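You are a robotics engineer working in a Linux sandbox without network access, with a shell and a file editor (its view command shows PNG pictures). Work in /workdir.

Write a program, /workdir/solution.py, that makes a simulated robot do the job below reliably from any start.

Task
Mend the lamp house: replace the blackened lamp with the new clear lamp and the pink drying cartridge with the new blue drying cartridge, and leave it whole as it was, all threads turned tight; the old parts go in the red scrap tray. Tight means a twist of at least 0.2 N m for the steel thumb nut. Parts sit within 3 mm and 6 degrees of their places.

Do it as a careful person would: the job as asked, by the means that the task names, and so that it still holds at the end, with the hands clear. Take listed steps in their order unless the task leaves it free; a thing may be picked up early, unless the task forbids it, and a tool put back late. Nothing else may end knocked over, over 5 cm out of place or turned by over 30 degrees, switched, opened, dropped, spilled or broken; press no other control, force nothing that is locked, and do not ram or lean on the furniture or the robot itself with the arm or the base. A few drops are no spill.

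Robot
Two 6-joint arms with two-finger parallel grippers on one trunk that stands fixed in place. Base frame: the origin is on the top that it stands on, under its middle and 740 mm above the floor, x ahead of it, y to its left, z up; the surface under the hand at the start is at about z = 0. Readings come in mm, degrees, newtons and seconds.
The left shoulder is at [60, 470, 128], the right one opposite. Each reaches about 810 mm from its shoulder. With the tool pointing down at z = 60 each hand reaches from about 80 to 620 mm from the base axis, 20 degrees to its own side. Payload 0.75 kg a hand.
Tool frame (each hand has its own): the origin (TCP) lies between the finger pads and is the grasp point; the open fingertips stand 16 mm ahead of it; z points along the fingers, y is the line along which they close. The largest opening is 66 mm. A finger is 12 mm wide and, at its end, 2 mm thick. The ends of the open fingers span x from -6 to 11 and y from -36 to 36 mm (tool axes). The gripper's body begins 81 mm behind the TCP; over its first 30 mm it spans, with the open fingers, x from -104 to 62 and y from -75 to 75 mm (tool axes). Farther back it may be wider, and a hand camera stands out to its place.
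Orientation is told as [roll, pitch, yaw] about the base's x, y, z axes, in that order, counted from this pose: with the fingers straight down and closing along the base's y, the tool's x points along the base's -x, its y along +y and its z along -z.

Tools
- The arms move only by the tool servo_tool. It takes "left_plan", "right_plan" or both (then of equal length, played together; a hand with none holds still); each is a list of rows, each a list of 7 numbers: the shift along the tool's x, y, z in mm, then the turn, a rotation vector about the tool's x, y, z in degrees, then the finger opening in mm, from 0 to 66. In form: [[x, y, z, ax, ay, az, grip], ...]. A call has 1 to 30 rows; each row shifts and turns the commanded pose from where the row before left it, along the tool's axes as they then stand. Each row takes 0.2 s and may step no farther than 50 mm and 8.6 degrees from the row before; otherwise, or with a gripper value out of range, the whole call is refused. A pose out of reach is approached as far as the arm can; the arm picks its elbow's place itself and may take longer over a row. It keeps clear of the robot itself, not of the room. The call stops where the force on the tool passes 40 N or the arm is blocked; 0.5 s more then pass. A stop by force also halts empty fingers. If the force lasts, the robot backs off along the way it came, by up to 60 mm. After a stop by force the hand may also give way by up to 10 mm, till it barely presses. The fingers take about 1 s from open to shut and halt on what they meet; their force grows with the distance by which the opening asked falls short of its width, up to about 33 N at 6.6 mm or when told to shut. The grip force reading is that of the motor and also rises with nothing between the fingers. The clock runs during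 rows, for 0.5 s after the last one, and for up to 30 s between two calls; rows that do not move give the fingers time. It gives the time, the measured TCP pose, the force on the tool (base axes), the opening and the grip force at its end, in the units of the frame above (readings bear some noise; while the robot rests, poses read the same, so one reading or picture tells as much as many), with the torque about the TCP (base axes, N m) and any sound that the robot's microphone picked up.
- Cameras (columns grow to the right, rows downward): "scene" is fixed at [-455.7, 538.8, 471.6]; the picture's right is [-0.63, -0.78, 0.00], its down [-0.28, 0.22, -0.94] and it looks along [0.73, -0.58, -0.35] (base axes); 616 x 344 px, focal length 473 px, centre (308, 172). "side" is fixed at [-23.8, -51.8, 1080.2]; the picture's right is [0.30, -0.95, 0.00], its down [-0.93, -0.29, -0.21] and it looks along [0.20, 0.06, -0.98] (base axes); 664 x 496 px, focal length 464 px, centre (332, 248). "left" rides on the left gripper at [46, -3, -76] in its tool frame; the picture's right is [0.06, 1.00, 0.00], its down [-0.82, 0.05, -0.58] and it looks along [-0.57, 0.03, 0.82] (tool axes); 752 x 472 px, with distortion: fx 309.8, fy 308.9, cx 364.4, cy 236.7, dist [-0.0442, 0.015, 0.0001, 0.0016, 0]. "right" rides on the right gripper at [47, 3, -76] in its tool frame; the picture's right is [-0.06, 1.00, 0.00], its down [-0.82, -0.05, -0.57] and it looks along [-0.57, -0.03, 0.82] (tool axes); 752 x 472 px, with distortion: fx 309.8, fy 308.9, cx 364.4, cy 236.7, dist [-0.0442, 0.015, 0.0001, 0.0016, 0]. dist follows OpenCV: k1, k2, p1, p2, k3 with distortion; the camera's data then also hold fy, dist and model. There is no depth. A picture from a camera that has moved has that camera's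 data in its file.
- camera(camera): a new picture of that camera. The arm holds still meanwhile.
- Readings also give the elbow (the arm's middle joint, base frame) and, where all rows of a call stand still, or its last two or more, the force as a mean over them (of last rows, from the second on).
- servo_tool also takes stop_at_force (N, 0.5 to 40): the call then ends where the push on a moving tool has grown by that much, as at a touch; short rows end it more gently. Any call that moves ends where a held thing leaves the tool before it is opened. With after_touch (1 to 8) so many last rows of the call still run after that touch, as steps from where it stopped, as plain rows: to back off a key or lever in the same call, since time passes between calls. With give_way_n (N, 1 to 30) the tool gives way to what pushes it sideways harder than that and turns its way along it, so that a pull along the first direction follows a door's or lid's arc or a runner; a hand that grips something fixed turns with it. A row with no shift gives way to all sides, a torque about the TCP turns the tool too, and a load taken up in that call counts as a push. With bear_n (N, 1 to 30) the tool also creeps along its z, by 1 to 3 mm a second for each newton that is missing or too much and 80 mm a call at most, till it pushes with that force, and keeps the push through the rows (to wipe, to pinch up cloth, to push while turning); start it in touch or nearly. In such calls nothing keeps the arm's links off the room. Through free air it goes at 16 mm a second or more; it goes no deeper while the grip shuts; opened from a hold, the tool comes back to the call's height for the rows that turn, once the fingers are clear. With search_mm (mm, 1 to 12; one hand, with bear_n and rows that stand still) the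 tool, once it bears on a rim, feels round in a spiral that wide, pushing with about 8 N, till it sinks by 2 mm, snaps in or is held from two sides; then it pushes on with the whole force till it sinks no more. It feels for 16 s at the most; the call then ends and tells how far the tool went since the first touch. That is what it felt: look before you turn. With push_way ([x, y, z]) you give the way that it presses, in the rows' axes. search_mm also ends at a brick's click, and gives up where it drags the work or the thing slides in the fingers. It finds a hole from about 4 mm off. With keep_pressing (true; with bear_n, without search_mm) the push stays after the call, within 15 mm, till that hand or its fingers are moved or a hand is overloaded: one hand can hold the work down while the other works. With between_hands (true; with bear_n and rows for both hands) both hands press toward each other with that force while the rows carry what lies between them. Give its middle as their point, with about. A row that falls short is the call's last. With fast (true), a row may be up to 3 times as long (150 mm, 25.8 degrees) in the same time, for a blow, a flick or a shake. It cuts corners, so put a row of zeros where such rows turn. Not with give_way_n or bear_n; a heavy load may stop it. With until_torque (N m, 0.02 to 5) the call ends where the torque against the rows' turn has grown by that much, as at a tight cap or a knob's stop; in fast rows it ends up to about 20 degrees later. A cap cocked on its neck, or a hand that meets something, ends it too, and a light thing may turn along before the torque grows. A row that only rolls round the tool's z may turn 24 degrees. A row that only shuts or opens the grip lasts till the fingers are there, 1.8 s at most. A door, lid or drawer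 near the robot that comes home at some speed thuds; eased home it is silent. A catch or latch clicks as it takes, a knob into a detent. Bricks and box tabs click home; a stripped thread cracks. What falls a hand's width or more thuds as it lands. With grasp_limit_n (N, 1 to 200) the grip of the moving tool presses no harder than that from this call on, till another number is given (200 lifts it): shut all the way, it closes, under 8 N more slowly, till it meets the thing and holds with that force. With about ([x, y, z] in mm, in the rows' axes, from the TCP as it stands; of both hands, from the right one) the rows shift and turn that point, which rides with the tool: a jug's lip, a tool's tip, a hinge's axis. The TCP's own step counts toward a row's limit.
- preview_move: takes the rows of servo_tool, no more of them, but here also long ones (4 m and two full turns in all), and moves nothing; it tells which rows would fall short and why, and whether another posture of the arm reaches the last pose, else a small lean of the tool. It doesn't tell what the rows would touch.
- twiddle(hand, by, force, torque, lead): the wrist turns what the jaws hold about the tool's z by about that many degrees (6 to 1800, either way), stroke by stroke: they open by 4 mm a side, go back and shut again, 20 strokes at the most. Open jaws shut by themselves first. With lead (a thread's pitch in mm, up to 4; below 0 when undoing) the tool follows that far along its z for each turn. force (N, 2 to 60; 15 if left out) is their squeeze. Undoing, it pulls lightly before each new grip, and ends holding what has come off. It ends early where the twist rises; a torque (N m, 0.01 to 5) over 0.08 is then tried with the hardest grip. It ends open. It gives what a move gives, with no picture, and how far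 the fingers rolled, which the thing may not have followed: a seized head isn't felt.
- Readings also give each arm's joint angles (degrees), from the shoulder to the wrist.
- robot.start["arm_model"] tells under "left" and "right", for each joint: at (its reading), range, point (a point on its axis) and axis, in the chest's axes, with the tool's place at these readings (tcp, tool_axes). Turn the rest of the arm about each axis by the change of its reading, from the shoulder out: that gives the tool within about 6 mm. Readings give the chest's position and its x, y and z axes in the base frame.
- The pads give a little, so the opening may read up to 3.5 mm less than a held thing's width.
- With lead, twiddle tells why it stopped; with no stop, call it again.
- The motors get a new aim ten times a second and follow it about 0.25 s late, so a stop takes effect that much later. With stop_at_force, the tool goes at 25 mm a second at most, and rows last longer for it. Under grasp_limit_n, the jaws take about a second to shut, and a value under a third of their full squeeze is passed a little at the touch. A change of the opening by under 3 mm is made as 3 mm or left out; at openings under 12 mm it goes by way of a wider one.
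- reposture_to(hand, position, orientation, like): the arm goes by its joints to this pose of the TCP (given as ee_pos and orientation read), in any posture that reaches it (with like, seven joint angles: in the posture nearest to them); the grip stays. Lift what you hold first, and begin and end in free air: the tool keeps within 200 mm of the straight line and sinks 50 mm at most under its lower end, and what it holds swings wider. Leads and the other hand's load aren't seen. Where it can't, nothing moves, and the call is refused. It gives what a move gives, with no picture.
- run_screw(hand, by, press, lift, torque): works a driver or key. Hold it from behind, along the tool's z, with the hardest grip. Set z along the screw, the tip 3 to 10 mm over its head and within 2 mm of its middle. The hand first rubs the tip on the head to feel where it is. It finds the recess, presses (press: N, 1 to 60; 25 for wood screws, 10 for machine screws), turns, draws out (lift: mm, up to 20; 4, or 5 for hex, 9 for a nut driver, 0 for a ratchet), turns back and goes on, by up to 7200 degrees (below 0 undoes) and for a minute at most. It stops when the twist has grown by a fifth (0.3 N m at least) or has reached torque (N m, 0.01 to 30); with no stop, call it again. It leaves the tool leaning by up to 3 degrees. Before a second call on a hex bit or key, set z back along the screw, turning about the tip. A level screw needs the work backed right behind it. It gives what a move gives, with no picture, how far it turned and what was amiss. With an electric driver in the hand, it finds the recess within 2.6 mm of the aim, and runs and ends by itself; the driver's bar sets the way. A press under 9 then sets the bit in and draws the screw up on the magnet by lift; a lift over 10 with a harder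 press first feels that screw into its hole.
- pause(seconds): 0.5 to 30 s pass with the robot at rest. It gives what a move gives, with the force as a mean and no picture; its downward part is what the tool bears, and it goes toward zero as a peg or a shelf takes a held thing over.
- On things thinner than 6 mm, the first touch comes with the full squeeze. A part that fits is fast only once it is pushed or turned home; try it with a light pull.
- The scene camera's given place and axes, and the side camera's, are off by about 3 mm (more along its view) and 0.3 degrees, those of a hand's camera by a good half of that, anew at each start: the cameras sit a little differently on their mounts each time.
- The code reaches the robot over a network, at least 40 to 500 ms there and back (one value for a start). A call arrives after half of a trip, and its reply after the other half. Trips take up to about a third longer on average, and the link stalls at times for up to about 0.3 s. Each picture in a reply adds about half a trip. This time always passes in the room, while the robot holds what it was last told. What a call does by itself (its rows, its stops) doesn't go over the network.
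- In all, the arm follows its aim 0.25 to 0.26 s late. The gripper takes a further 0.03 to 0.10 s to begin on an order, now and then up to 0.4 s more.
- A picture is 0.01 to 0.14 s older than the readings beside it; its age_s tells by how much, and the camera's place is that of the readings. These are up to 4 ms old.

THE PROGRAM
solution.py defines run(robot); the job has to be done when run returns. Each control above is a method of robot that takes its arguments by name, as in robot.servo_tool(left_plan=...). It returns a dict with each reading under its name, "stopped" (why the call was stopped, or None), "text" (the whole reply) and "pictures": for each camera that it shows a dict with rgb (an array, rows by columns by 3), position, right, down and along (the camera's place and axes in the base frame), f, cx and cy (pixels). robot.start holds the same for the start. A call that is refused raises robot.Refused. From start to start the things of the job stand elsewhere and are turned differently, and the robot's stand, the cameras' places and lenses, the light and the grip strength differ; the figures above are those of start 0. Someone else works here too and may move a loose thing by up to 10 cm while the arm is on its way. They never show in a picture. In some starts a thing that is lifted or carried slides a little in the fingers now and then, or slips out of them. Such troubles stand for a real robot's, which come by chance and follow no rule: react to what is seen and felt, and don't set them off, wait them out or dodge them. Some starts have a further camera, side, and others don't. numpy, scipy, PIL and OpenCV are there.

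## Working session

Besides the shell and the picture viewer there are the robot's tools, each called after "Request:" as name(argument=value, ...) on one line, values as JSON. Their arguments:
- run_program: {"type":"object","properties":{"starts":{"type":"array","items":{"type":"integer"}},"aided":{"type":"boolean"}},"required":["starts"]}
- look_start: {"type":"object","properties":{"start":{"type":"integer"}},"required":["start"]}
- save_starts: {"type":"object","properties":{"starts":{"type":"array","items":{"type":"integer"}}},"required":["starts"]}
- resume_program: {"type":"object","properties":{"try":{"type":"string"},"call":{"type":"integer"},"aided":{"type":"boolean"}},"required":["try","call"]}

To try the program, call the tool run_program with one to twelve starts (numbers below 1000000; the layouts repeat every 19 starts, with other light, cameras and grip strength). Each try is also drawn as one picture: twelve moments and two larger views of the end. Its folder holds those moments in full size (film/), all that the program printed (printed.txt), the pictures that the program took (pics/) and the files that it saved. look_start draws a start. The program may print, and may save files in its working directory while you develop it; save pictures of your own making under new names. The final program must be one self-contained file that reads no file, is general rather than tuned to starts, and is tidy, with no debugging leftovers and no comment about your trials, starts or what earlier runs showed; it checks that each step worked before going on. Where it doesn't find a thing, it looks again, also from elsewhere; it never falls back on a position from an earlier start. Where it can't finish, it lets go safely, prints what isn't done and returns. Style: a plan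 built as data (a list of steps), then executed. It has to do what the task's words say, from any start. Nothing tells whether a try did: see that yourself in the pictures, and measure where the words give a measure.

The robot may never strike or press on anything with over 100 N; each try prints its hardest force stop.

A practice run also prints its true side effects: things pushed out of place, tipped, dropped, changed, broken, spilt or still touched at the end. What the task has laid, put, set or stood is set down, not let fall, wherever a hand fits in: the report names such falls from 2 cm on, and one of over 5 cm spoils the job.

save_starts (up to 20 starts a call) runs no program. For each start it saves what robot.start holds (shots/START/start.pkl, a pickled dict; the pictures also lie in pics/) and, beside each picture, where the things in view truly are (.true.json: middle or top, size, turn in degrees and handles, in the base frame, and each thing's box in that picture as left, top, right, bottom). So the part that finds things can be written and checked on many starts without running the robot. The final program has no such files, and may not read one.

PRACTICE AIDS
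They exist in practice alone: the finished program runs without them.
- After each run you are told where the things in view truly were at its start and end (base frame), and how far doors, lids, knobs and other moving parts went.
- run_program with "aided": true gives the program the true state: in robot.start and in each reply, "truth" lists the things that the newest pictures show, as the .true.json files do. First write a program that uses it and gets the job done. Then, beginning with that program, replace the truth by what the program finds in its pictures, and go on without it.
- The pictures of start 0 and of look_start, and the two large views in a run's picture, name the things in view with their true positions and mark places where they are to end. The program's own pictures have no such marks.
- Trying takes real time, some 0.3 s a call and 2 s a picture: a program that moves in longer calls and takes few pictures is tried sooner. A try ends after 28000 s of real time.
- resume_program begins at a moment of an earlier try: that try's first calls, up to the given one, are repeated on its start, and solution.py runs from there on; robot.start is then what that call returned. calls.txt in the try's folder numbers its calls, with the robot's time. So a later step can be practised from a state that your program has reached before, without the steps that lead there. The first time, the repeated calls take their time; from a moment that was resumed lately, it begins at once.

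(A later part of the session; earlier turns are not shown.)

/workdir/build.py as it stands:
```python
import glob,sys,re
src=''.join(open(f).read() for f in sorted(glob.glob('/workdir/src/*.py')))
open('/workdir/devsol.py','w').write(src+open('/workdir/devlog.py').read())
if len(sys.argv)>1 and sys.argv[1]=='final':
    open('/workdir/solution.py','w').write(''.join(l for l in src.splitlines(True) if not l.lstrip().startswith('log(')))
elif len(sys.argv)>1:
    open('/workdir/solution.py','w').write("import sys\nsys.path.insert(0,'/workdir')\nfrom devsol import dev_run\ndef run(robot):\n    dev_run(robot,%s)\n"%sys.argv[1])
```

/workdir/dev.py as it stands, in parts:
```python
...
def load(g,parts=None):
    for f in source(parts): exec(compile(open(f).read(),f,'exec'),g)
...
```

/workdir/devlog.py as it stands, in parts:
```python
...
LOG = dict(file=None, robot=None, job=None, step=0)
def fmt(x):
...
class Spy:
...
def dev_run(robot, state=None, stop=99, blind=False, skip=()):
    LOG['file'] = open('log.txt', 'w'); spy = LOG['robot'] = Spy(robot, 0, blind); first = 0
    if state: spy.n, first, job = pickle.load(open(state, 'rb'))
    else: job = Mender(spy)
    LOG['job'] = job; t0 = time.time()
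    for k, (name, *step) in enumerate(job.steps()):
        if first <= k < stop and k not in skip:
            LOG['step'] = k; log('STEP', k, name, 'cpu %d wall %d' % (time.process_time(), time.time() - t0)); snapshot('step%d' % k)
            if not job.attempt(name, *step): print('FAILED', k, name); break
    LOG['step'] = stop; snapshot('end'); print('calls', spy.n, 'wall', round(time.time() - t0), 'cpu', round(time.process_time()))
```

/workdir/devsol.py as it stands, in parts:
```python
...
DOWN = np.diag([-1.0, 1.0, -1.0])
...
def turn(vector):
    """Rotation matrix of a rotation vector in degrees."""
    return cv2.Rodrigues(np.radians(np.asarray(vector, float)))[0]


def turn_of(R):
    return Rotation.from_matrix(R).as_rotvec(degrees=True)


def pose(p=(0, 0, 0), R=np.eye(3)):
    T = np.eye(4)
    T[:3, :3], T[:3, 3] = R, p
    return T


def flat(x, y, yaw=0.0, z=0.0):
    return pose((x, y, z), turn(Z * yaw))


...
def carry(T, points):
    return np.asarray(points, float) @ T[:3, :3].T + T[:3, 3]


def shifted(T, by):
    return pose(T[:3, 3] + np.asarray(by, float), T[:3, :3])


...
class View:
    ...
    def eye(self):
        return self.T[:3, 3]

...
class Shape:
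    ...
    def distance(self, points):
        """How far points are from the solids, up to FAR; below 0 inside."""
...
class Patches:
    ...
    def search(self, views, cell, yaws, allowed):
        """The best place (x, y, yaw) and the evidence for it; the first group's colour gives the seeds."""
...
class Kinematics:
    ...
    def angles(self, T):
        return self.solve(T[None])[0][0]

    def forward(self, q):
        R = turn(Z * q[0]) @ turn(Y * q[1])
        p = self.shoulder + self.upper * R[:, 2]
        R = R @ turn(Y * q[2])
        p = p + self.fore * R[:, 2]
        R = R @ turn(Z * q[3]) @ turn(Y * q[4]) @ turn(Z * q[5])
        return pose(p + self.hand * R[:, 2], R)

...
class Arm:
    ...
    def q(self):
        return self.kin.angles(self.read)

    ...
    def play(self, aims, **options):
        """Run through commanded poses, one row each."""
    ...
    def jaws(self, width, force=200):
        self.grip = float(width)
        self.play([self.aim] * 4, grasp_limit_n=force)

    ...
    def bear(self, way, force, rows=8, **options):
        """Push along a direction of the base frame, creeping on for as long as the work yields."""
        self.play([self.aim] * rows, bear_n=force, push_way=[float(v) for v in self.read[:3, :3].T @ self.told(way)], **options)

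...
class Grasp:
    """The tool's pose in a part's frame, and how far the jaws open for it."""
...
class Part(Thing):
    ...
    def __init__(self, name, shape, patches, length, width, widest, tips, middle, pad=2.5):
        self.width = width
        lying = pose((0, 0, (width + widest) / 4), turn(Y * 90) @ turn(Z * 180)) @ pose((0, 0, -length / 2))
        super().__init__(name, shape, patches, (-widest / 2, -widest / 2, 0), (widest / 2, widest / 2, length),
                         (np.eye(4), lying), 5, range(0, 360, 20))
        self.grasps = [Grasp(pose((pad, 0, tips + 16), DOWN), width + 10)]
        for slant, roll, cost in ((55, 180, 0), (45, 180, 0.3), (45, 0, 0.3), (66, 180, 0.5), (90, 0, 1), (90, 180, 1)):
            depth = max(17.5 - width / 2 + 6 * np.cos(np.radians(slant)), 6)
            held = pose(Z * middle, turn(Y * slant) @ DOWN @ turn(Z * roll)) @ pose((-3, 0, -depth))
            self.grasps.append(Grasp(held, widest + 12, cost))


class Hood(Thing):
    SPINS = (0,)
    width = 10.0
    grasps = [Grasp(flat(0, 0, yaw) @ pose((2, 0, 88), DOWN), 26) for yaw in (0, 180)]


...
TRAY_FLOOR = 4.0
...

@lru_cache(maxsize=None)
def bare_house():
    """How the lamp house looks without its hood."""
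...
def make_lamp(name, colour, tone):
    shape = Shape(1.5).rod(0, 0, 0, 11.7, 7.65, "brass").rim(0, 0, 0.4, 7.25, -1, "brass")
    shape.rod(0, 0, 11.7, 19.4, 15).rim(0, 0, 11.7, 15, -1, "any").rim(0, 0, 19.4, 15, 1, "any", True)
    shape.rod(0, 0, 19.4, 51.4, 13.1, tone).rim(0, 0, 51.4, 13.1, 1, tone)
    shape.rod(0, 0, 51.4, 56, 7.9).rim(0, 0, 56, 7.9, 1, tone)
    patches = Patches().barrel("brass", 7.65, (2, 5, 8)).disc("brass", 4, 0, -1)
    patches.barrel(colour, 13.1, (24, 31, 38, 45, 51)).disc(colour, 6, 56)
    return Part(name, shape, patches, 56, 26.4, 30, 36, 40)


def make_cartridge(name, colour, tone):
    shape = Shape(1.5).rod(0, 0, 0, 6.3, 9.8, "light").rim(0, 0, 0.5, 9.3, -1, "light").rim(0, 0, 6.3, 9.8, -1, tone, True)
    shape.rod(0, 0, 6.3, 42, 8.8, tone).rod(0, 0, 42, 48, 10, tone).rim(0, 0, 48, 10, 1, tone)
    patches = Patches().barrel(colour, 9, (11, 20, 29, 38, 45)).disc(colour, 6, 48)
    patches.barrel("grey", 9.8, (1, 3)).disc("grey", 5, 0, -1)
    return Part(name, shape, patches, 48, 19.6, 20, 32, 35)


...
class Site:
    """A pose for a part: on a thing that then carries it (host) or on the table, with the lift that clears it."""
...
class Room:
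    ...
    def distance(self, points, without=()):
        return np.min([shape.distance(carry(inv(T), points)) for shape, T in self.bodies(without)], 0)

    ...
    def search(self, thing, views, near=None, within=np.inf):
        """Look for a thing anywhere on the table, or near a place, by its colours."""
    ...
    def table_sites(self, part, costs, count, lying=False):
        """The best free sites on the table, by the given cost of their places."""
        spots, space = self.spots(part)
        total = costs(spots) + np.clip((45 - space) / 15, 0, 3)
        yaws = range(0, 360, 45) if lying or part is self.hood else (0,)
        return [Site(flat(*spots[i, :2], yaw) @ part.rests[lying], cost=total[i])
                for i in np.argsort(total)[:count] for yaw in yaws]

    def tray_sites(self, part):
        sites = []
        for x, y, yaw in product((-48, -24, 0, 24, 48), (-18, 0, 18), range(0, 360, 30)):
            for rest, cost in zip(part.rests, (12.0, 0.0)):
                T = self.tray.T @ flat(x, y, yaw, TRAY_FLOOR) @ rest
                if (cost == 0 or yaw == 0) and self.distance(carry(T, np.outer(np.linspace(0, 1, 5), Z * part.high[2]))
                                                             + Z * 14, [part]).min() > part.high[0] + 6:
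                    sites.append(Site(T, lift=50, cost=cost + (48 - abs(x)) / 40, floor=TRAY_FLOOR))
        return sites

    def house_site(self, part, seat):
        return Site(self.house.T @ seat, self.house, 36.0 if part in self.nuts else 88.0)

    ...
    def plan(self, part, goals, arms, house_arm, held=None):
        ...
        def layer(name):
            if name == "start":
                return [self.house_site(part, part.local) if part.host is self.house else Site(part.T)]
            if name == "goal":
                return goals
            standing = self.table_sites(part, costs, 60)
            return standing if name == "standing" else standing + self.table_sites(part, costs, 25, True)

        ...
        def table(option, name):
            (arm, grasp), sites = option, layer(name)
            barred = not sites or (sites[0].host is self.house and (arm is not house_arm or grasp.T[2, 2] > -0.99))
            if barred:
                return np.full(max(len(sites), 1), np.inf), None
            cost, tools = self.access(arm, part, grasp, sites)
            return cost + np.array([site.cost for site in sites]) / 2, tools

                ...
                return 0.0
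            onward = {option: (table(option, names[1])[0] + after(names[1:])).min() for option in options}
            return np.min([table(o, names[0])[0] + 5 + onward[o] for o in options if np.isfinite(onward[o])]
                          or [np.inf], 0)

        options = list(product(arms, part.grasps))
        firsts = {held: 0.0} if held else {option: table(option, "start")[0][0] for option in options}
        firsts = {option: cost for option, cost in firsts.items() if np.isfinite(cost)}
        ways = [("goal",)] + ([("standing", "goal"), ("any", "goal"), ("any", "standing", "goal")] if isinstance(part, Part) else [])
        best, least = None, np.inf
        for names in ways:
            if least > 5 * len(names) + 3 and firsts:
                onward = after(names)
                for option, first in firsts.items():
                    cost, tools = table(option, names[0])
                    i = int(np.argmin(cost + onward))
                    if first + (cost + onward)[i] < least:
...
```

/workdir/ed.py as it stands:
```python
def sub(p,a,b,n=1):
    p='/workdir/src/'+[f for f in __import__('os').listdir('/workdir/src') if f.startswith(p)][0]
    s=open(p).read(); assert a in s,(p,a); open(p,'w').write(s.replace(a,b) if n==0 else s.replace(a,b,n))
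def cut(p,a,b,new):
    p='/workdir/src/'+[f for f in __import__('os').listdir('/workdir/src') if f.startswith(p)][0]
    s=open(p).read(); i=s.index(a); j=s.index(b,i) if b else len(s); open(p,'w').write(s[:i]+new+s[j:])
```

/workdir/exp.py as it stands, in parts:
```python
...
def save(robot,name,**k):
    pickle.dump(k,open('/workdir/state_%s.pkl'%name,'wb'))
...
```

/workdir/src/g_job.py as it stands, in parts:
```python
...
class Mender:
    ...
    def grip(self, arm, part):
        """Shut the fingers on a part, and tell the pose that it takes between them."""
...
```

View /workdir/v/a.png

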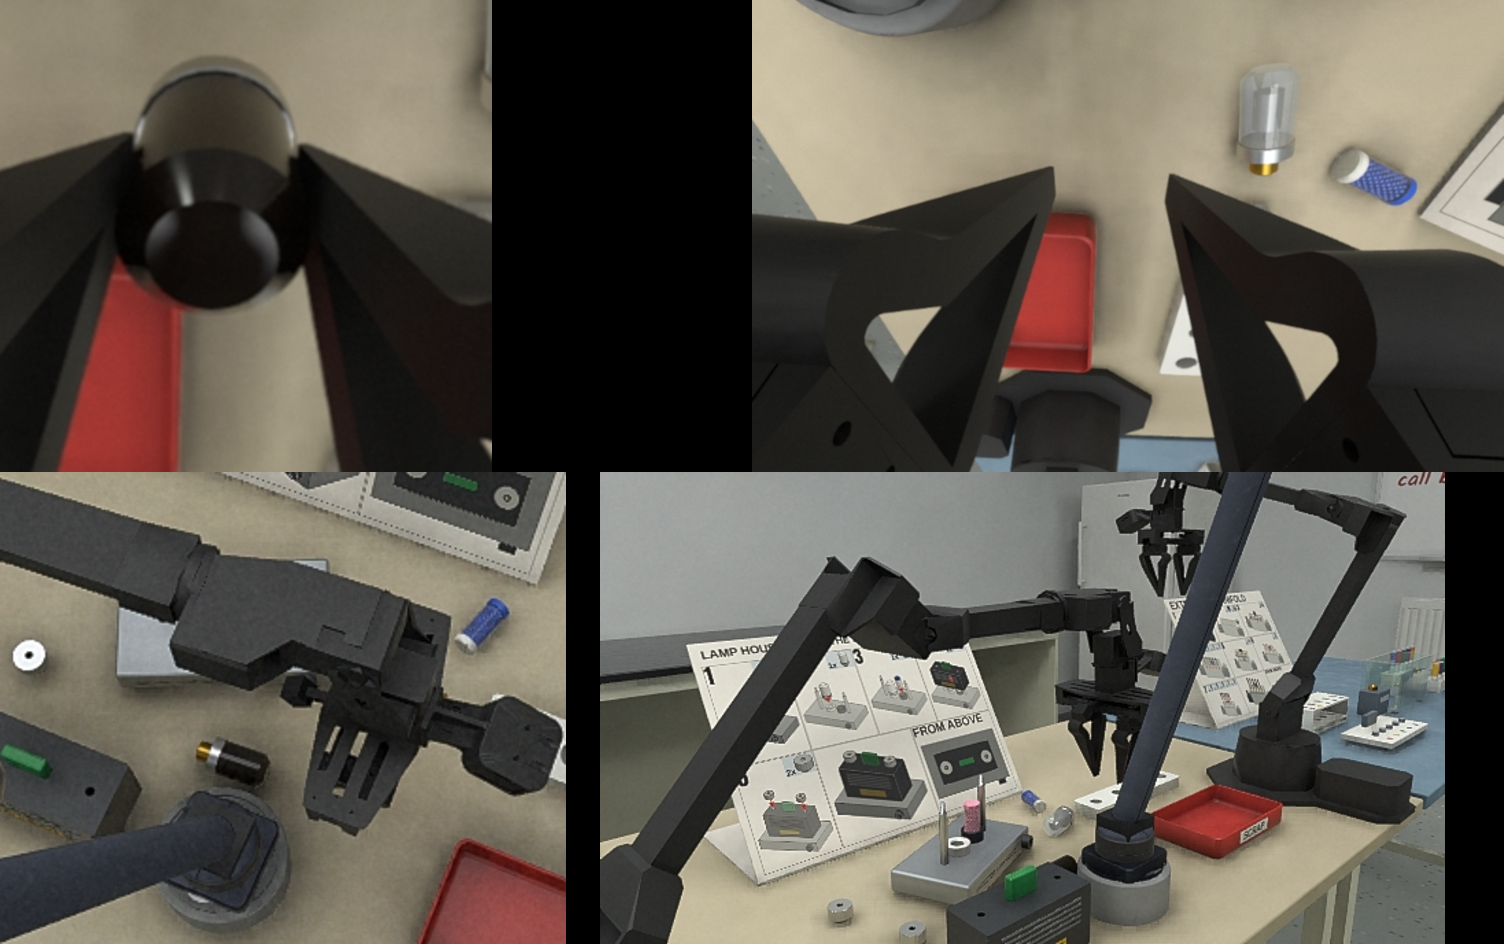

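```bash
cd /workdir && grep -n "" runs/025_start3/calls.txt | sed -n 248,256p; cat > solution.py <<'E'
def run(robot):
    def see(tag,r):
        c=robot.camera(camera='left')
        t=[(x['centre'],x.get('tilt'),x.get('yaw')) for x in c['truth'] if 'blackened' in x['name']]
        print(tag,r['time_s'],r['left_ee_pos'],r['left_orientation'],r['left_gripper_width'],r['left_gripper_force'],r['left_force'],t,[l for l in r['text'].split('\n') if 'heard' in l])
    see('0',robot.start)
    see('still',robot.servo_tool(left_plan=[[0]*7]*2))
    r=robot.servo_tool(left_plan=[[0]*6+[30.3]])
    for k in range(4): see('open',r)
    r=robot.servo_tool(left_plan=[[0]*6+[34]])
    for k in range(3): see('open',r)
E
```

```text
248:248 438.4 s servo_tool
249:249 439.8 s servo_tool
250:250 441.1 s servo_tool
251:251 442.7 s servo_tool
252:252 444.1 s servo_tool
253:253 446.5 s servo_tool
254:254 449.1 s servo_tool
255:255 449.2 s camera
256:256 450.4 s camera
```

Request:
resume_program(try="runs/025_start3", call=252, aided=true)

```text
start 3: the program ran to its end; ended at 450 s after 12 calls; force stops 0; side effects: none; picture: runs/026_start3/film.png
truly, at the start (base frame, mm): lamp house base middle [175.0, 71.0, 52.0], turned -64.0 degrees; lamp hood middle [180.0, 73.0, 75.0], turned -64.0 degrees; blue drying cartridge middle [257.0, -110.0, 10.0], turned 161.0 degrees; clear lamp middle [175.0, -81.0, 14.0], turned 24.0 degrees; steel thumb nut middle [159.0, 117.0, 104.0], turned -64.0 degrees; steel thumb nut middle [201.0, 30.0, 104.0], turned -64.0 degrees; lamp scrap top [30.0, -240.0, 4.0], turned -90.0 degrees; leaflet middle [404.0, 73.0, 133.0], turned -89.0 degrees; spares holder middle [180.0, -240.0, 10.0], turned -90.0 degrees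; red scrap tray middle [30.0, -240.0, 15.0], turned -90.0 degrees
truly, at the end (base frame, mm): lamp house base middle [172.0, 79.0, 52.0], turned -66.0 degrees; lamp hood middle [1.0, 150.0, 45.0], turned -90.0 degrees; blue drying cartridge middle [257.0, -110.0, 10.0], turned 161.0 degrees; clear lamp middle [175.0, -81.0, 14.0], turned 24.0 degrees; steel thumb nut middle [179.0, 244.0, 9.0], turned -75.0 degrees; steel thumb nut middle [91.0, 213.0, 9.0], turned -127.0 degrees; blackened lamp middle [94.0, -90.0, 28.0], turned -78.0 degrees; pink drying cartridge middle [186.0, 62.0, 54.0], turned -66.0 degrees; lamp scrap top [30.0, -240.0, 4.0], turned -90.0 degrees; red scrap tray middle [30.0, -240.0, 15.0], turned -90.0 degrees; spares holder middle [180.0, -240.0, 10.0], turned -90.0 degrees; leaflet middle [404.0, 73.0, 133.0], turned -89.0 degrees
0 444.1 [94.2, -87.0, 49.1] [-0.1, -2.6, -88.8] 27.2 3.6 [0.9, -11.1, 1.7] [([93.0, -89.0, 28.0], 3, -77.0)] []
still 445.4 [94.2, -87.0, 49.1] [-0.1, -2.6, -88.8] 27.2 3.6 [0.2, -9.3, 0.4] [([93.0, -89.0, 28.0], 3, -77.0)] []
open 447.3 [94.3, -87.7, 49.5] [-0.1, -2.8, -88.8] 31.2 0.1 [1.0, -5.0, 0.6] [([93.0, -91.0, 28.0], 1, -77.0)] []
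open 447.3 [94.3, -87.7, 49.5] [-0.1, -2.8, -88.8] 31.2 0.1 [1.0, -5.0, 0.6] [([91.0, -91.0, 28.0], 2, -77.0)] []
open 447.3 [94.3, -87.7, 49.5] [-0.1, -2.8, -88.8] 31.2 0.1 [1.0, -5.0, 0.6] [([93.0, -91.0, 28.0], 1, -77.0)] []
open 447.3 [94.3, -87.7, 49.5] [-0.1, -2.8, -88.8] 31.2 0.1 [1.0, -5.0, 0.6] [([92.0, -91.0, 28.0], 1, -77.0)] []
open 449.9 [94.3, -87.8, 49.6] [-0.1, -2.9, -88.8] 34.2 0.0 [0.4, -2.0, -0.1] [([94.0, -89.0, 29.0], 6, -78.0)] []
open 449.9 [94.3, -87.8, 49.6] [-0.1, -2.9, -88.8] 34.2 0.0 [0.4, -2.0, -0.1] [([92.0, -91.0, 28.0], 0, -78.0)] []
open 449.9 [94.3, -87.8, 49.6] [-0.1, -2.9, -88.8] 34.2 0.0 [0.4, -2.0, -0.1] [([91.0, -92.0, 28.0], 3, -78.0)] []
```

```bash
cd /workdir
python3 - <<'E'
from ed import *
cut('d','        self.grasps = [Grasp(pose((pad','class Hood','''        self.stands = length < width
        self.grasps = [Grasp(pose((pad, 0, tips + 16), DOWN), width + 10)]
        for (slant, cost), roll in product(((38, 0.2), (46, 0), (55, 0.3), (66, 0.6), (90, 0.6)), (0, 180)):
            sin, cos = np.sin(np.radians(slant)), np.cos(np.radians(slant))
            beyond = min(10, (lying[2, 3] - 2.5 - 5.5 * cos) / sin)
            held = pose(Z * middle, turn(Y * slant) @ DOWN @ turn(Z * roll)) @ pose((-3, 0, beyond - 16))
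            self.grasps.append(Grasp(held, width + 11, cost))


''')
sub('d','56, 26.4, 30, 36, 40)','56, 26.4, 30, 36, 35)')
sub('d','48, 19.6, 20, 32, 35)','48, 19.6, 20, 32, 29)')
cut('e','        for x, y, yaw in product((-48','    def house_site','''        for x, y, yaw in product((-48, -24, 0, 24, 48), (-18, 0, 18), range(0, 360, 30)):
            T = self.tray.T @ flat(x, y, yaw, TRAY_FLOOR) @ part.rests[1]
            axis = carry(T, np.outer(np.linspace(0, 1, 5), Z * part.high[2]))
            if self.distance(axis + Z * 14, [part]).min() > part.high[0] + 6:
                sites.append(Site(T, lift=50, cost=(48 - abs(x)) / 40, floor=TRAY_FLOOR))
        return sites

''')
cut('e','            standing = self.table_sites','        @lru_cache(maxsize=None)\n        def table','''            return self.table_sites(part, costs, 30, not part.stands)

''')
sub('e','''(sites[0].host is self.house and (arm is not house_arm or grasp.T[2, 2] > -0.99))''','''(sites[0].host and part.stands and (arm is not house_arm or grasp.T[2, 2] > -0.99))''')
sub('e','''([("standing", "goal"), ("any", "goal"), ("any", "standing", "goal")] if''','''([("table", "goal"), ("table", "table", "goal")] if''')
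sub('e','yaws = range(0, 360, 45) if lying','yaws = range(0, 360, 30) if lying')
sub('d','    SPINS = (0,)\n    width = 10.0\n','    SPINS = (0,)\n    width, stands = 10.0, True\n')
E
python3 build.py; (timeout 550 python3 t3.py 0,1,2,3,4,5,6,7,8,9 > v/o1.txt 2>&1 &) ; timeout 550 python3 t3.py 10,11,12,13,14,15,16,17,18 > v/o2.txt 2>&1; sleep 20; cat v/o1.txt v/o2.txt
```

```text
0 l0S(0,180) | l0S(180,330) | l0S(-30,300) | r46T | FAIL fit the clear lamp: there is no way to carry the clear lamp there rows 139 3s
1 l0S(270,210) | l0S(180,270) | l0S(30,180) | r55T | l38 | l46L(129,-72) r90T | r90L(96,-30) l46 | l0 | l0 | l0 | rows 525 9s
2 l0S(0,270) | l0S(180,330) | l0S(-30,150) | r46T | r46 | l46T | l46 | l0 | l0 | l0 | rows 462 6s
3 l0S(90,210) | l0S(180,240) | l0S(0,150) | r46T | r90L(62,-90) r46 | r46T | r90L(260,-47) r46 | l0 | l0 | l0 | rows 544 11s
4 l0S(90,180) | l0S(240,210) | l0S(150,270) | r46T | l66 | FAIL put the pink cartridge in the tray: no free way for the left arm rows 270 6s
5 l0S(60,180) | l0S(120,240) | l0S(0,270) | r46T | l66 | FAIL put the pink cartridge in the tray: no free way for the left arm rows 256 7s
6 l0S(-90,330) | l0S(60,90) | FAIL take off the hood: there is no way to carry the hood there rows 106 1s
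7 r0S(120,-270) | r0S(-90,-300) | r0S(-120,-150) | r46T | FAIL fit the clear lamp: there is no way to carry the clear lamp there rows 151 3s
8 l0S(150,270) | l0S(-30,300) | l0S(240,210) | r46T | r90L(264,44) l46 | l46T | l46 | l0 | l0 | l0 | rows 505 11s
9 l0S(120,240) | l0S(240,270) | l0S(30,180) | l46T | l90L(125,-15) r46 | FAIL put the pink cartridge in the tray: there is no way to carry the pink cartridge there rows 236 8s
10 l0S(-60,210) | l0S(-30,300) | l0S(210,300) | r46T | r90L(305,-166) r46 | r46T | l90L(192,110) l46 | l0 | l0 | l0 | rows 490 14s
11 r0S(330,-240) | r0S(0,-180) | r0 FAIL take off the hood: no free way for the right arm rows 99 7s
12 l0S(60,180) | l0S(210,270) | l0S(0,270) | l46T | r46 | FAIL put the pink cartridge in the tray: there is no way to carry the pink cartridge there rows 222 6s
13 r0S(-60,-150) | r0S(-90,-240) | FAIL take off the hood: there is no way to carry the hood there rows 100 3s
14 l0S(150,300) | l0S(-60,270) | l0S(240,90) | l55T | FAIL fit the clear lamp: there is no way to carry the clear lamp there rows 132 3s
15 l0S(60,180) | l0S(150,210) | l0S(-30,240) | r46T | r90L(330,-238) r46 | r46T | r90L(-48,-230) r46 | l0 | l0 | l0 | rows 523 9s
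16 l0S(150,210) | l0S(30,180) | l0S(240,270) | r46T | r55 | l46T | r90L(-66,-120) r38 | l0 | l0 | l0 | rows 514 8s
17 l0S(180,210) | l0S(30,150) | l0S(90,270) | r46T | r46 | l46T | r90L(290,-132) l46 | l0 | l0 | l0 | rows 588 7s
18 l0S(210,300) | l0S(-30,210) | l0S(210,30) | r55T | r46 | l46T | l90L(12,320) l46 | l0 | l0 | l0 | rows 466 6s
```

```bash
cd /workdir && python3 - <<'E'
from ed import *
s=open('devlog.py').read()
s=s.replace("""    if state: spy.n, first, job = pickle.load(open(state, 'rb'))
""","""    if state:
        spy.n, first, job = pickle.load(open(state, 'rb'))
        class R: start = pickle.load(open('/workdir/shots/0/start.pkl', 'rb'))
        new = Mender(R)
        for a, b in [(job, new), (job.eyes, new.eyes), (job.room, new.room), *zip(job.arms, new.arms), *zip(job.room.things, new.room.things)]:
            for k, v in b.__dict__.items():
                if k not in a.__dict__ or k in ('shape', 'grasps', 'patches', 'fixed', 'rests', 'width') and not isinstance(a, Arm): setattr(a, k, v)
""")
open('devlog.py','w').write(s)
E
python3 build.py "stop=11,state='/workdir/runs/020_start3/state_232_step9.pkl'"
```

```text
(no output)
```

Request:
resume_program(try="runs/020_start3", call=232, aided=true)

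```text
start 3: the program ran to its end; ended at 567 s after 79 calls; force stops 0; side effects: none; picture: runs/027_start3/film.png
truly, at the start (base frame, mm): lamp house base middle [175.0, 71.0, 52.0], turned -64.0 degrees; lamp hood middle [180.0, 73.0, 75.0], turned -64.0 degrees; blue drying cartridge middle [257.0, -110.0, 10.0], turned 161.0 degrees; clear lamp middle [175.0, -81.0, 14.0], turned 24.0 degrees; steel thumb nut middle [159.0, 117.0, 104.0], turned -64.0 degrees; steel thumb nut middle [201.0, 30.0, 104.0], turned -64.0 degrees; lamp scrap top [30.0, -240.0, 4.0], turned -90.0 degrees; leaflet middle [404.0, 73.0, 133.0], turned -89.0 degrees; spares holder middle [180.0, -240.0, 10.0], turned -90.0 degrees; red scrap tray middle [30.0, -240.0, 15.0], turned -90.0 degrees
truly, at the end (base frame, mm): lamp house base middle [171.0, 64.0, 52.0], turned -61.0 degrees; lamp hood middle [1.0, 150.0, 45.0], turned -90.0 degrees; blue drying cartridge middle [257.0, -110.0, 10.0], turned 161.0 degrees; clear lamp middle [166.0, 82.0, 60.0], turned -61.0 degrees; steel thumb nut middle [179.0, 244.0, 9.0], turned -75.0 degrees; steel thumb nut middle [91.0, 213.0, 9.0], turned -127.0 degrees; blackened lamp middle [31.0, -266.0, 18.0], turned -98.0 degrees; pink drying cartridge middle [185.0, 49.0, 54.0], turned -61.0 degrees; lamp scrap top [30.0, -240.0, 4.0], turned -90.0 degrees; leaflet middle [404.0, 73.0, 133.0], turned -89.0 degrees; spares holder middle [180.0, -240.0, 10.0], turned -90.0 degrees; red scrap tray middle [30.0, -240.0, 15.0], turned -90.0 degrees
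calls 311 wall 164 cpu 9
```

```bash
cd /workdir && cat $(ls -d runs/* | tail -1)/log.txt | cut -c1-240
```

```text
[232|] STEP 9 put the blackened lamp in the tray cpu 0 wall 0
[234|272] plan blackened lamp right g46->(array([  53., -267.,   18.]), 'L') last=True 3.68
[237|275] refit lamp house fit 0.73/305 [ 2.1 -0.   0.7] [ 0.3  0.4 -0.4] @[178.7  70.2   0.7]
[240|278] refit lamp house fit 0.71/278 [ 0.5 -0.3  1.3] [ 0.4  0.1 -0.2] @[178.6  69.6   1.3]
[248|287] refit lamp house fit 0.73/214 [-0.4  0.2  1.1] [0.4 0.2 0.1] @[178.6  70.    1.1]
[248|287] miss [0.4 0.8 0.1]
[249|287] grip blackened lamp 26.40
[250|287] pulled p[171.2  76.2  69.4] w26.5 F[  1.4   7.3 -16.2] M[0.44, -0.46, -0.03] 
[251|287] ! heard: pop None
[252|291] in hand blackened lamp fit 0.61/69 [1.3 0.  3.7] [0.4 2.6 0. ] @[170.1  84.6 116.6] T:err[-0.6 -6.4  4.6] tilt 2.2/1
[255|294] in hand blackened lamp fit 0.54/61 [-1.9  0.  -0.7] [0.1 1.6 0. ] @[  56.  -262.4   67.7] T:err[-5.  -4.1 -1. ] tilt 89.3/93
[255|294] refit tray fit 0.94/68 [-0.4 -1.8  0.6] [-0.1 -0.1 -0.5] @[  26.5 -243.1    0.6]
[257|294] set down blackened lamp 0.55 p[  19.9 -266.9   24.2] w26.7 F[ 1.6 -2.6  7. ] M[-0.02, 0.1, 0.0] 
[258|294] soft p[  20.  -266.2   23.3] w27.6 F[-1.9  0.2  3.9] M[-0.01, -0.06, -0.08] 
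[260|294] STEP 10 fit the clear lamp cpu 2 wall 49
[262|302] plan clear lamp right g90->(array([ 62., -90.,  14.]), 'L') last=False 10.33
[265|305] refit clear lamp fit 0.65/123 [ 0.7 -7.  -5.2] [-6.1  0.2 -0. ] @[ 180.2 -112.9   14.8] T:err[-2.2 -4.9  0.9] tilt 89.8/92
[268|308] refit clear lamp fit 0.63/114 [ 1.5 -0.  -0.6] [0.3 0.2 0. ] @[ 180.4 -113.4   15.6] T:err[-2.2 -5.4  1.7] tilt 89.8/92
[271|311] refit clear lamp fit 0.59/101 [ 1.7 -0.1 -0.1] [-0.4  0.6 -0. ] @[ 180.4 -113.5   15.8] T:err[-2.  -5.5  2.1] tilt 89.4/92
[271|311] miss [-0.  -0.1  0.9]
[272|311] grip clear lamp 26.30
[274|314] in hand clear lamp fit 0.64/92 [ 1.3 -0.3 -0.5] [-0.3 -1.2 -0. ] @[ 180.  -117.2   56.7] T:err[-1.6 -6.3  2. ] tilt 91.4/93
[276|317] in hand clear lamp fit 0.76/109 [ 0.2 -0.1 -0.1] [-0.3  0.3  0. ] @[ 65.2 -87.9  60.1] T:err[-2.8 -4.1  2.4] tilt 89.3/91
[278|317] set down clear lamp 2.79 p[102.  -89.2  21. ] w26.3 F[ 0.7 -4.1  8. ] M[-0.17, 0.09, 0.09] 
[279|317] soft p[101.7 -88.9  20.2] w27.3 F[ 0.3 -4.2  5.4] M[0.02, -0.05, 0.0] 
[282|323] refit clear lamp fit 0.71/135 [ 1.2 -0.5  0.5] [ 0.3  0.2 -0. ] @[ 63.9 -88.6  15.3] T:err[-2.1 -4.5  1.4] tilt 89.8/92
[284|325] plan clear lamp right g38->(array([171.,  86.,  32.]), 'S') last=True 2.45
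[287|328] refit clear lamp fit 0.56/102 [ 1.6 -0.8  3.4] [-0.1 -0.2  0. ] @[ 67.3 -87.8  15.7] T:err[ 1.3 -3.7  1.7] tilt 90.2/92
[290|331] refit clear lamp fit 0.49/76 [1.  1.7 0.9] [ 1.6  0.4 -0. ] @[ 68.2 -89.5  15.1] T:err[ 2.2 -4.6  1.3] tilt 89.6/92
[293|334] refit clear lamp fit 0.31/45 [ 1.  -1.2 -0.3] [-1.6  0.3  0. ] @[ 67.9 -88.3  15.1] T:err[ 1.9 -4.2  1.3] tilt 89.7/92
[293|334] miss [-0.1  0.3  0.6]
[294|334] grip clear lamp 26.50
[296|337] in hand clear lamp fit 0.38/45 [0.2 0.1 0. ] [-0.4  0.5 -0. ] @[ 66.9 -91.8  54.8] T:err[ 1.9 -4.1  1.2] tilt 89.2/92
[299|341] in hand clear lamp fit 0.28/33 [-0.5  0.1 -0.4] [-0.3  1.2 -0. ] @[169.7  86.7 123.1] T:err[-0.2 -5.1  5.1] tilt 1.6/2
[299|341] refit lamp house fit 0.84/208 [ 5.5 -6.4  0.5] [0.4 0.3 4.6] @[175.   62.4   0.5]
[302|344] in hand clear lamp fit 0.15/18 [-0.2 -0.3  0.2] [ 0.2 -0.4 -0. ] @[166.1  77.5  64. ] T:err[-0.1 -4.7  6. ] tilt 0.5/2
[302|344] refit lamp house fit 0.83/232 [ 0.4 -0.1  1.3] [ 0.4  0.1 -0.1] @[175.1  62.    1.3]
[307|349] refit lamp house fit 0.82/223 [-0.3 -0.4  1.3] [ 0.5  0.1 -0.1] @[174.6  62.1   1.3]
[307|349] miss [-0.6 -0.1  0.9]
[307|349] mark mount
[308|349] pressed [ 2.   0.  -4.9] p[168.9  71.4  74.8] w26.3 F[ -4.1 -16.1  14.6] M[-0.19, 0.17, 0.01] the right tool went since the first touch: [-0.3, -0.7, -1.1]
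[311|354] refit lamp house fit 0.74/293 [0.1 0.2 1.1] [0.4 0.5 0.1] @[174.9  62.1   1.1]
```

```bash
cd /workdir && python3 - <<'E'
from PIL import Image
ids=[291,305,314,331,337,344,349,354]
im=Image.new('RGB',(1600,800))
for k,i in enumerate(ids):
    a=Image.open(f'runs/027_start3/pics/{i:03d}_right.png').crop((215,40,515,340)).resize((400,400),Image.BICUBIC)
    im.paste(a,(400*(k%4),400*(k//4)))
im.save('v/a.png')
E
```

```text
(no output)
```

View /workdir/v/a.png

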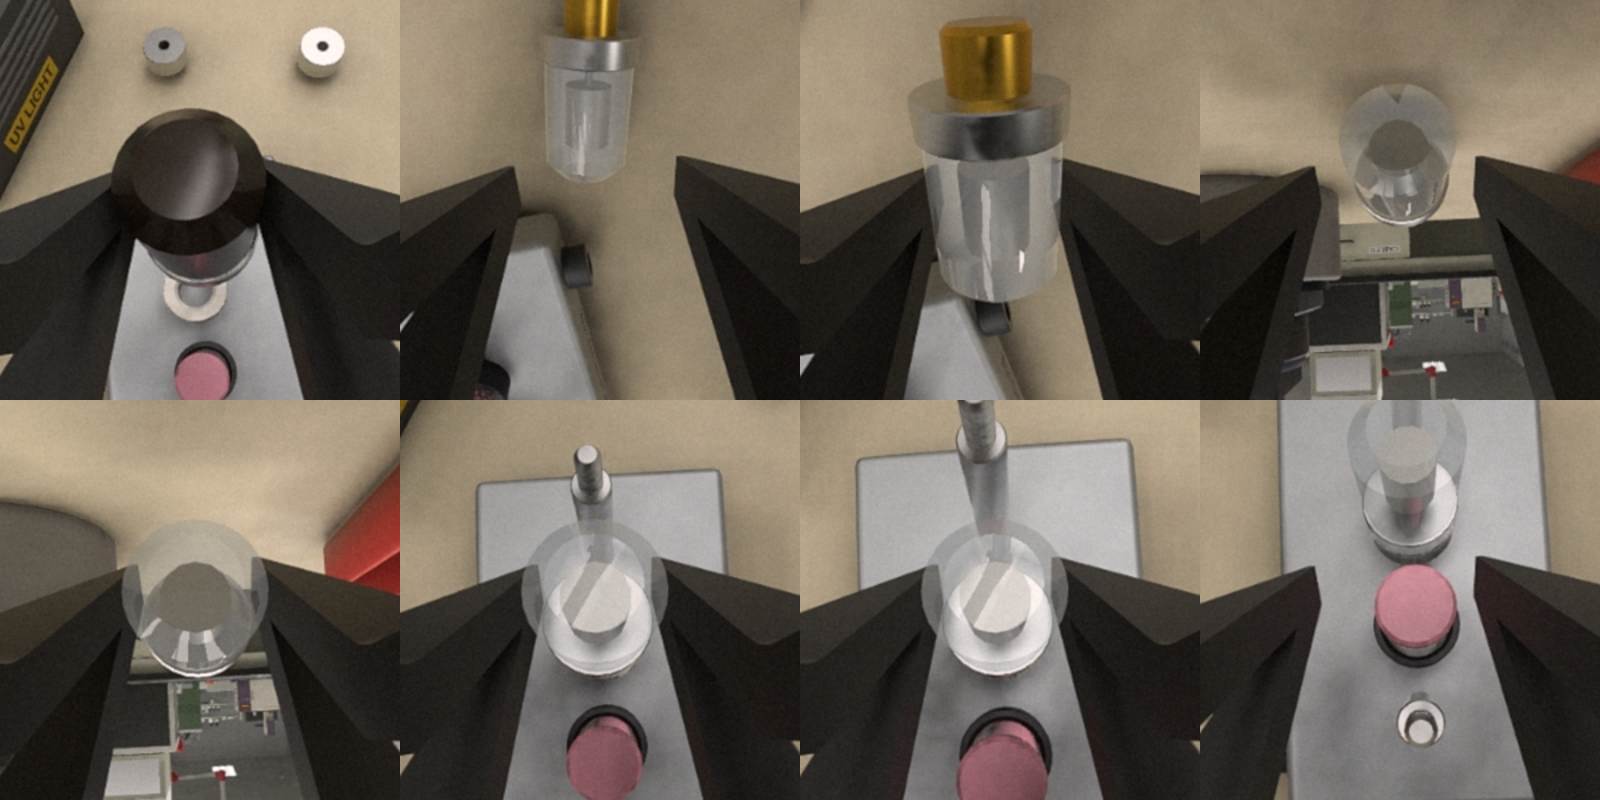

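```bash
cd /workdir && cat >> devlog.py <<'E'
def dev_load(robot, state):
    LOG['file'] = open('log.txt', 'w'); spy = LOG['robot'] = Spy(robot, 0, False); LOG['echo'] = True
    spy.n, first, job = pickle.load(open(state, 'rb')); LOG['job'] = job
    return job
def show(tag, arm, *names):
    c = LOG['robot'].camera(camera=arm.side)
    print(tag, fmt(arm), 'q', arm.q.round(2).tolist(), [(t['centre'], t.get('tilt', 0)) for n in names for t in c['truth'] if n in t['name']])
E
python3 build.py; cat > solution.py <<'E'
import sys
sys.path.insert(0,'/workdir')
from devsol import *
def run(robot):
    job=dev_load(robot,'/workdir/runs/027_start3/state_307_mount.pkl'); arm=job.arms[1]
    N=('clear','base')
    show('0',arm,*N)
    arm.bear(-Z,10,8,search_mm=4); show('s10',arm,*N)
    for f in (15,20,25,30):
        arm.bear(-Z,f,10); show('b%d'%f,arm,*N)
        if 'click' in arm.text: break
    arm.play([arm.aim]*8,give_way_n=1); show('give',arm,*N)
    arm.jaws(37); show('open',arm,*N)
    for k in range(3):
        arm.play([arm.aim@pose((0,0,-8))]*2); show('back',arm,*N)
E
```

```text
(no output)
```

Request:
resume_program(try="runs/027_start3", call=307, aided=true)

```text
start 3: the program ran to its end; ended at 582 s after 21 calls; force stops 2, the hardest at 42 N; side effects: none; picture: runs/028_start3/film.png
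truly, at the start (base frame, mm): lamp house base middle [175.0, 71.0, 52.0], turned -64.0 degrees; lamp hood middle [180.0, 73.0, 75.0], turned -64.0 degrees; blue drying cartridge middle [257.0, -110.0, 10.0], turned 161.0 degrees; clear lamp middle [175.0, -81.0, 14.0], turned 24.0 degrees; steel thumb nut middle [159.0, 117.0, 104.0], turned -64.0 degrees; steel thumb nut middle [201.0, 30.0, 104.0], turned -64.0 degrees; lamp scrap top [30.0, -240.0, 4.0], turned -90.0 degrees; leaflet middle [404.0, 73.0, 133.0], turned -89.0 degrees; spares holder middle [180.0, -240.0, 10.0], turned -90.0 degrees; red scrap tray middle [30.0, -240.0, 15.0], turned -90.0 degrees
truly, at the end (base frame, mm): lamp house base middle [171.0, 65.0, 52.0], turned -60.0 degrees; lamp hood middle [1.0, 150.0, 45.0], turned -90.0 degrees; blue drying cartridge middle [257.0, -110.0, 10.0], turned 161.0 degrees; clear lamp middle [167.0, 82.0, 60.0], turned -52.0 degrees; steel thumb nut middle [179.0, 244.0, 9.0], turned -75.0 degrees; steel thumb nut middle [91.0, 213.0, 9.0], turned -127.0 degrees; blackened lamp middle [31.0, -266.0, 18.0], turned -98.0 degrees; pink drying cartridge middle [186.0, 49.0, 54.0], turned -60.0 degrees; lamp scrap top [30.0, -240.0, 4.0], turned -90.0 degrees; leaflet middle [404.0, 73.0, 133.0], turned -89.0 degrees; spares holder middle [180.0, -240.0, 10.0], turned -90.0 degrees; red scrap tray middle [30.0, -240.0, 15.0], turned -90.0 degrees
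0 p[168.9  72.8  82.9] w26.4 F[3.7 6.  0.2] M[-0.14, -0.01, 0.01]  q [68.65, 39.41, 75.41, 43.62, 44.23, 104.37] [([167.0, 83.0, 67.0], 2), ([171.0, 64.0, 52.0], 0)]
s10 p[168.5  73.2  74.8] w26.3 F[ -3.9 -24.2  14.3] M[0.0, 0.28, -0.05] the right tool went since the first touch: [-0.7, 1.0, -1.3] q [68.38, 39.77, 77.28, 47.4, 42.02, 99.9] [([166.0, 83.0, 60.0], 4), ([171.0, 64.0, 52.0], 0)]
b15 p[168.5  73.3  74.8] w26.3 F[ -3.3 -22.5  16. ] M[-0.26, 0.17, -0.06]  q [68.34, 39.88, 77.1, 47.39, 42.26, 99.85] [([166.0, 83.0, 60.0], 4), ([171.0, 64.0, 52.0], 0)]
b20 p[168.4  73.5  74.6] w26.3 F[ -3.2 -24.7  21. ] M[-0.48, 0.35, 0.17]  q [68.23, 39.97, 77.14, 48.0, 42.32, 99.12] [([166.0, 83.0, 60.0], 4), ([171.0, 65.0, 52.0], 0)]
b25 p[168.3  74.1  75.1] w26.3 F[ 0.2 -0.7  1.5] M[0.03, 0.07, 0.04] stops so far: 1, the hardest at 41 N stopped in row 9 (right hand): the force on the tool passed its limit at 41 N (the readings are from after the stop); the commanded pose is now the measured one q [68.1, 40.01, 77.21, 48.9, 42.36, 97.87] [([166.0, 84.0, 61.0], 4), ([171.0, 65.0, 52.0], 0)]
b30 p[169.1  74.5  74.3] w26.5 F[ 0.  -1.9  3.1] M[0.09, 0.01, 0.01] stops so far: 2, the hardest at 42 N stopped in row 9 (right hand): the force on the tool passed its limit at 42 N (the readings are from after the stop); the commanded pose is now the measured one q [67.32, 40.14, 78.47, 53.82, 41.82, 92.33] [([167.0, 84.0, 61.0], 4), ([171.0, 65.0, 52.0], 0)]
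give p[169.   74.4  74.4] w26.5 F[ 0.7 -1.   1.3] M[0.06, 0.13, 0.05] stops so far: 2, the hardest at 42 N q [67.33, 40.09, 78.53, 53.84, 41.78, 92.26] [([167.0, 84.0, 61.0], 4), ([171.0, 65.0, 52.0], 0)]
open p[169.4  74.6  74.4] w37.4 F[-0.5 -0.1 -0.1] M[-0.08, 0.04, 0.07] stops so far: 2, the hardest at 42 N q [67.34, 40.08, 78.54, 53.8, 41.61, 92.64] [([167.0, 82.0, 60.0], 0), ([171.0, 65.0, 52.0], 0)]
back p[169.3  70.7  72.9] w37.4 F[ 2.7  9.8 -2.6] M[0.04, -0.02, -0.15] stops so far: 2, the hardest at 42 N q [67.11, 39.85, 79.09, 53.68, 42.08, 92.59] [([167.0, 82.0, 60.0], 0), ([171.0, 65.0, 52.0], 0)]
back p[171.5  65.8  78. ] w37.4 F[ 3.3  9.  -2.5] M[0.05, 0.01, -0.08] stops so far: 2, the hardest at 42 N q [66.58, 38.78, 79.88, 53.62, 42.65, 92.5] [([167.0, 82.0, 60.0], 0), ([171.0, 65.0, 52.0], 0)]
back p[174.1  60.6  84.2] w37.4 F[ 3.   7.7 -1.4] M[0.03, -0.01, -0.09] stops so far: 2, the hardest at 42 N q [66.05, 37.57, 80.59, 53.24, 43.27, 92.53] [([167.0, 82.0, 60.0], 0), ([171.0, 65.0, 52.0], 0)]
```

```bash
cd /workdir && grep -n "" runs/028_start3/calls.txt | sed -n 307,320p | tr '\n' ';'; cat > solution.py <<'E'
import sys
sys.path.insert(0,'/workdir')
from devsol import *
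def run(robot):
    job=dev_load(robot,'/workdir/runs/027_start3/state_307_mount.pkl'); arm=job.arms[1]
    data=[]
    def note():
        M=np.array(eval(re.search(arm.side + r'_ft_torque: (.*)', arm.text).group(1)))
        q=arm.q; T=arm.kin.forward(q)
        J=np.array([np.r_[(B[:3,3]-T[:3,3])/1000,np.radians(turn_of(B[:3,:3]@T[:3,:3].T))]/np.radians(.01) for B in (arm.kin.forward(q+.01*e) for e in np.eye(6))])
        data.append((arm.kin.angles(arm.aim)-q,J@np.r_[arm.force,M],q))
        if arm.stopped: print('stopped',len(data))
    base=arm.kin.angles(shifted(arm.aim,-Z*14))
    arm.play([arm.kin.forward(base)]*4); note()
    for j,d in enumerate((2,.8,.8,5,2,5)):
        for s in (.5,1,0,-.5,-1,0):
            arm.play([arm.kin.forward(base+s*d*np.eye(6)[j])]*4); note()
    pickle.dump(data,open('data.pkl','wb'))
    e,t,q=map(np.array,zip(*data))
    for j in range(6):
        p=np.polyfit(np.radians(e[:,j]),t[:,j],1); print(j,p,'res',np.std(t[:,j]-np.polyval(p,np.radians(e[:,j]))).round(2),'range e',np.ptp(e[:,j]).round(2),'tau',np.ptp(t[:,j]).round(2))
E
```

```text
307:307 544.3 s camera;308:308 544.5 s camera;309:309 562.8 s servo_tool;310:310 563.0 s camera;311:311 565.7 s servo_tool;312:312 565.8 s camera;313:313 568.5 s servo_tool;314:314 568.6 s camera;315:315 571.1 s servo_tool;316:316 571.2 s camera;317:317 573.6 s servo_tool;318:318 573.8 s camera;319:319 576.1 s servo_tool;320:320 576.2 s camera;
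```

Request:
resume_program(try="runs/027_start3", call=307)

```text
start 3: the program ran to its end; ended at 597 s after 37 calls; force stops 0; side effects: lamp bulb is still touched; picture: runs/029_start3/film.png
truly, at the start (base frame, mm): lamp house base middle [175.0, 71.0, 52.0], turned -64.0 degrees; lamp hood middle [180.0, 73.0, 75.0], turned -64.0 degrees; blue drying cartridge middle [257.0, -110.0, 10.0], turned 161.0 degrees; clear lamp middle [175.0, -81.0, 14.0], turned 24.0 degrees; steel thumb nut middle [159.0, 117.0, 104.0], turned -64.0 degrees; steel thumb nut middle [201.0, 30.0, 104.0], turned -64.0 degrees; lamp scrap top [30.0, -240.0, 4.0], turned -90.0 degrees; leaflet middle [404.0, 73.0, 133.0], turned -89.0 degrees; spares holder middle [180.0, -240.0, 10.0], turned -90.0 degrees; red scrap tray middle [30.0, -240.0, 15.0], turned -90.0 degrees
truly, at the end (base frame, mm): lamp house base middle [171.0, 64.0, 52.0], turned -61.0 degrees; lamp hood middle [1.0, 150.0, 45.0], turned -90.0 degrees; blue drying cartridge middle [257.0, -110.0, 10.0], turned 161.0 degrees; clear lamp middle [166.0, 82.0, 61.0], turned -50.0 degrees; steel thumb nut middle [179.0, 244.0, 9.0], turned -75.0 degrees; steel thumb nut middle [91.0, 213.0, 9.0], turned -127.0 degrees; blackened lamp middle [31.0, -266.0, 18.0], turned -98.0 degrees; pink drying cartridge middle [185.0, 49.0, 54.0], turned -61.0 degrees; lamp scrap top [30.0, -240.0, 4.0], turned -90.0 degrees; leaflet middle [404.0, 73.0, 133.0], turned -89.0 degrees; spares holder middle [180.0, -240.0, 10.0], turned -90.0 degrees; red scrap tray middle [30.0, -240.0, 15.0], turned -90.0 degrees
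0 [-91.2  -0. ] res 0.55 range e 3.72 tau 5.59
1 [-141.5    0.1] res 1.15 range e 1.53 tau 4.47
2 [-238.5   -1.5] res 0.95 range e 1.24 tau 6.25
3 [-36.9  -0. ] res 0.19 range e 3.06 tau 1.93
4 [-45.5   0.2] res 0.57 range e 3.08 tau 2.74
5 [-4.8  0. ] res 0.08 range e 1.02 tau 0.4
```

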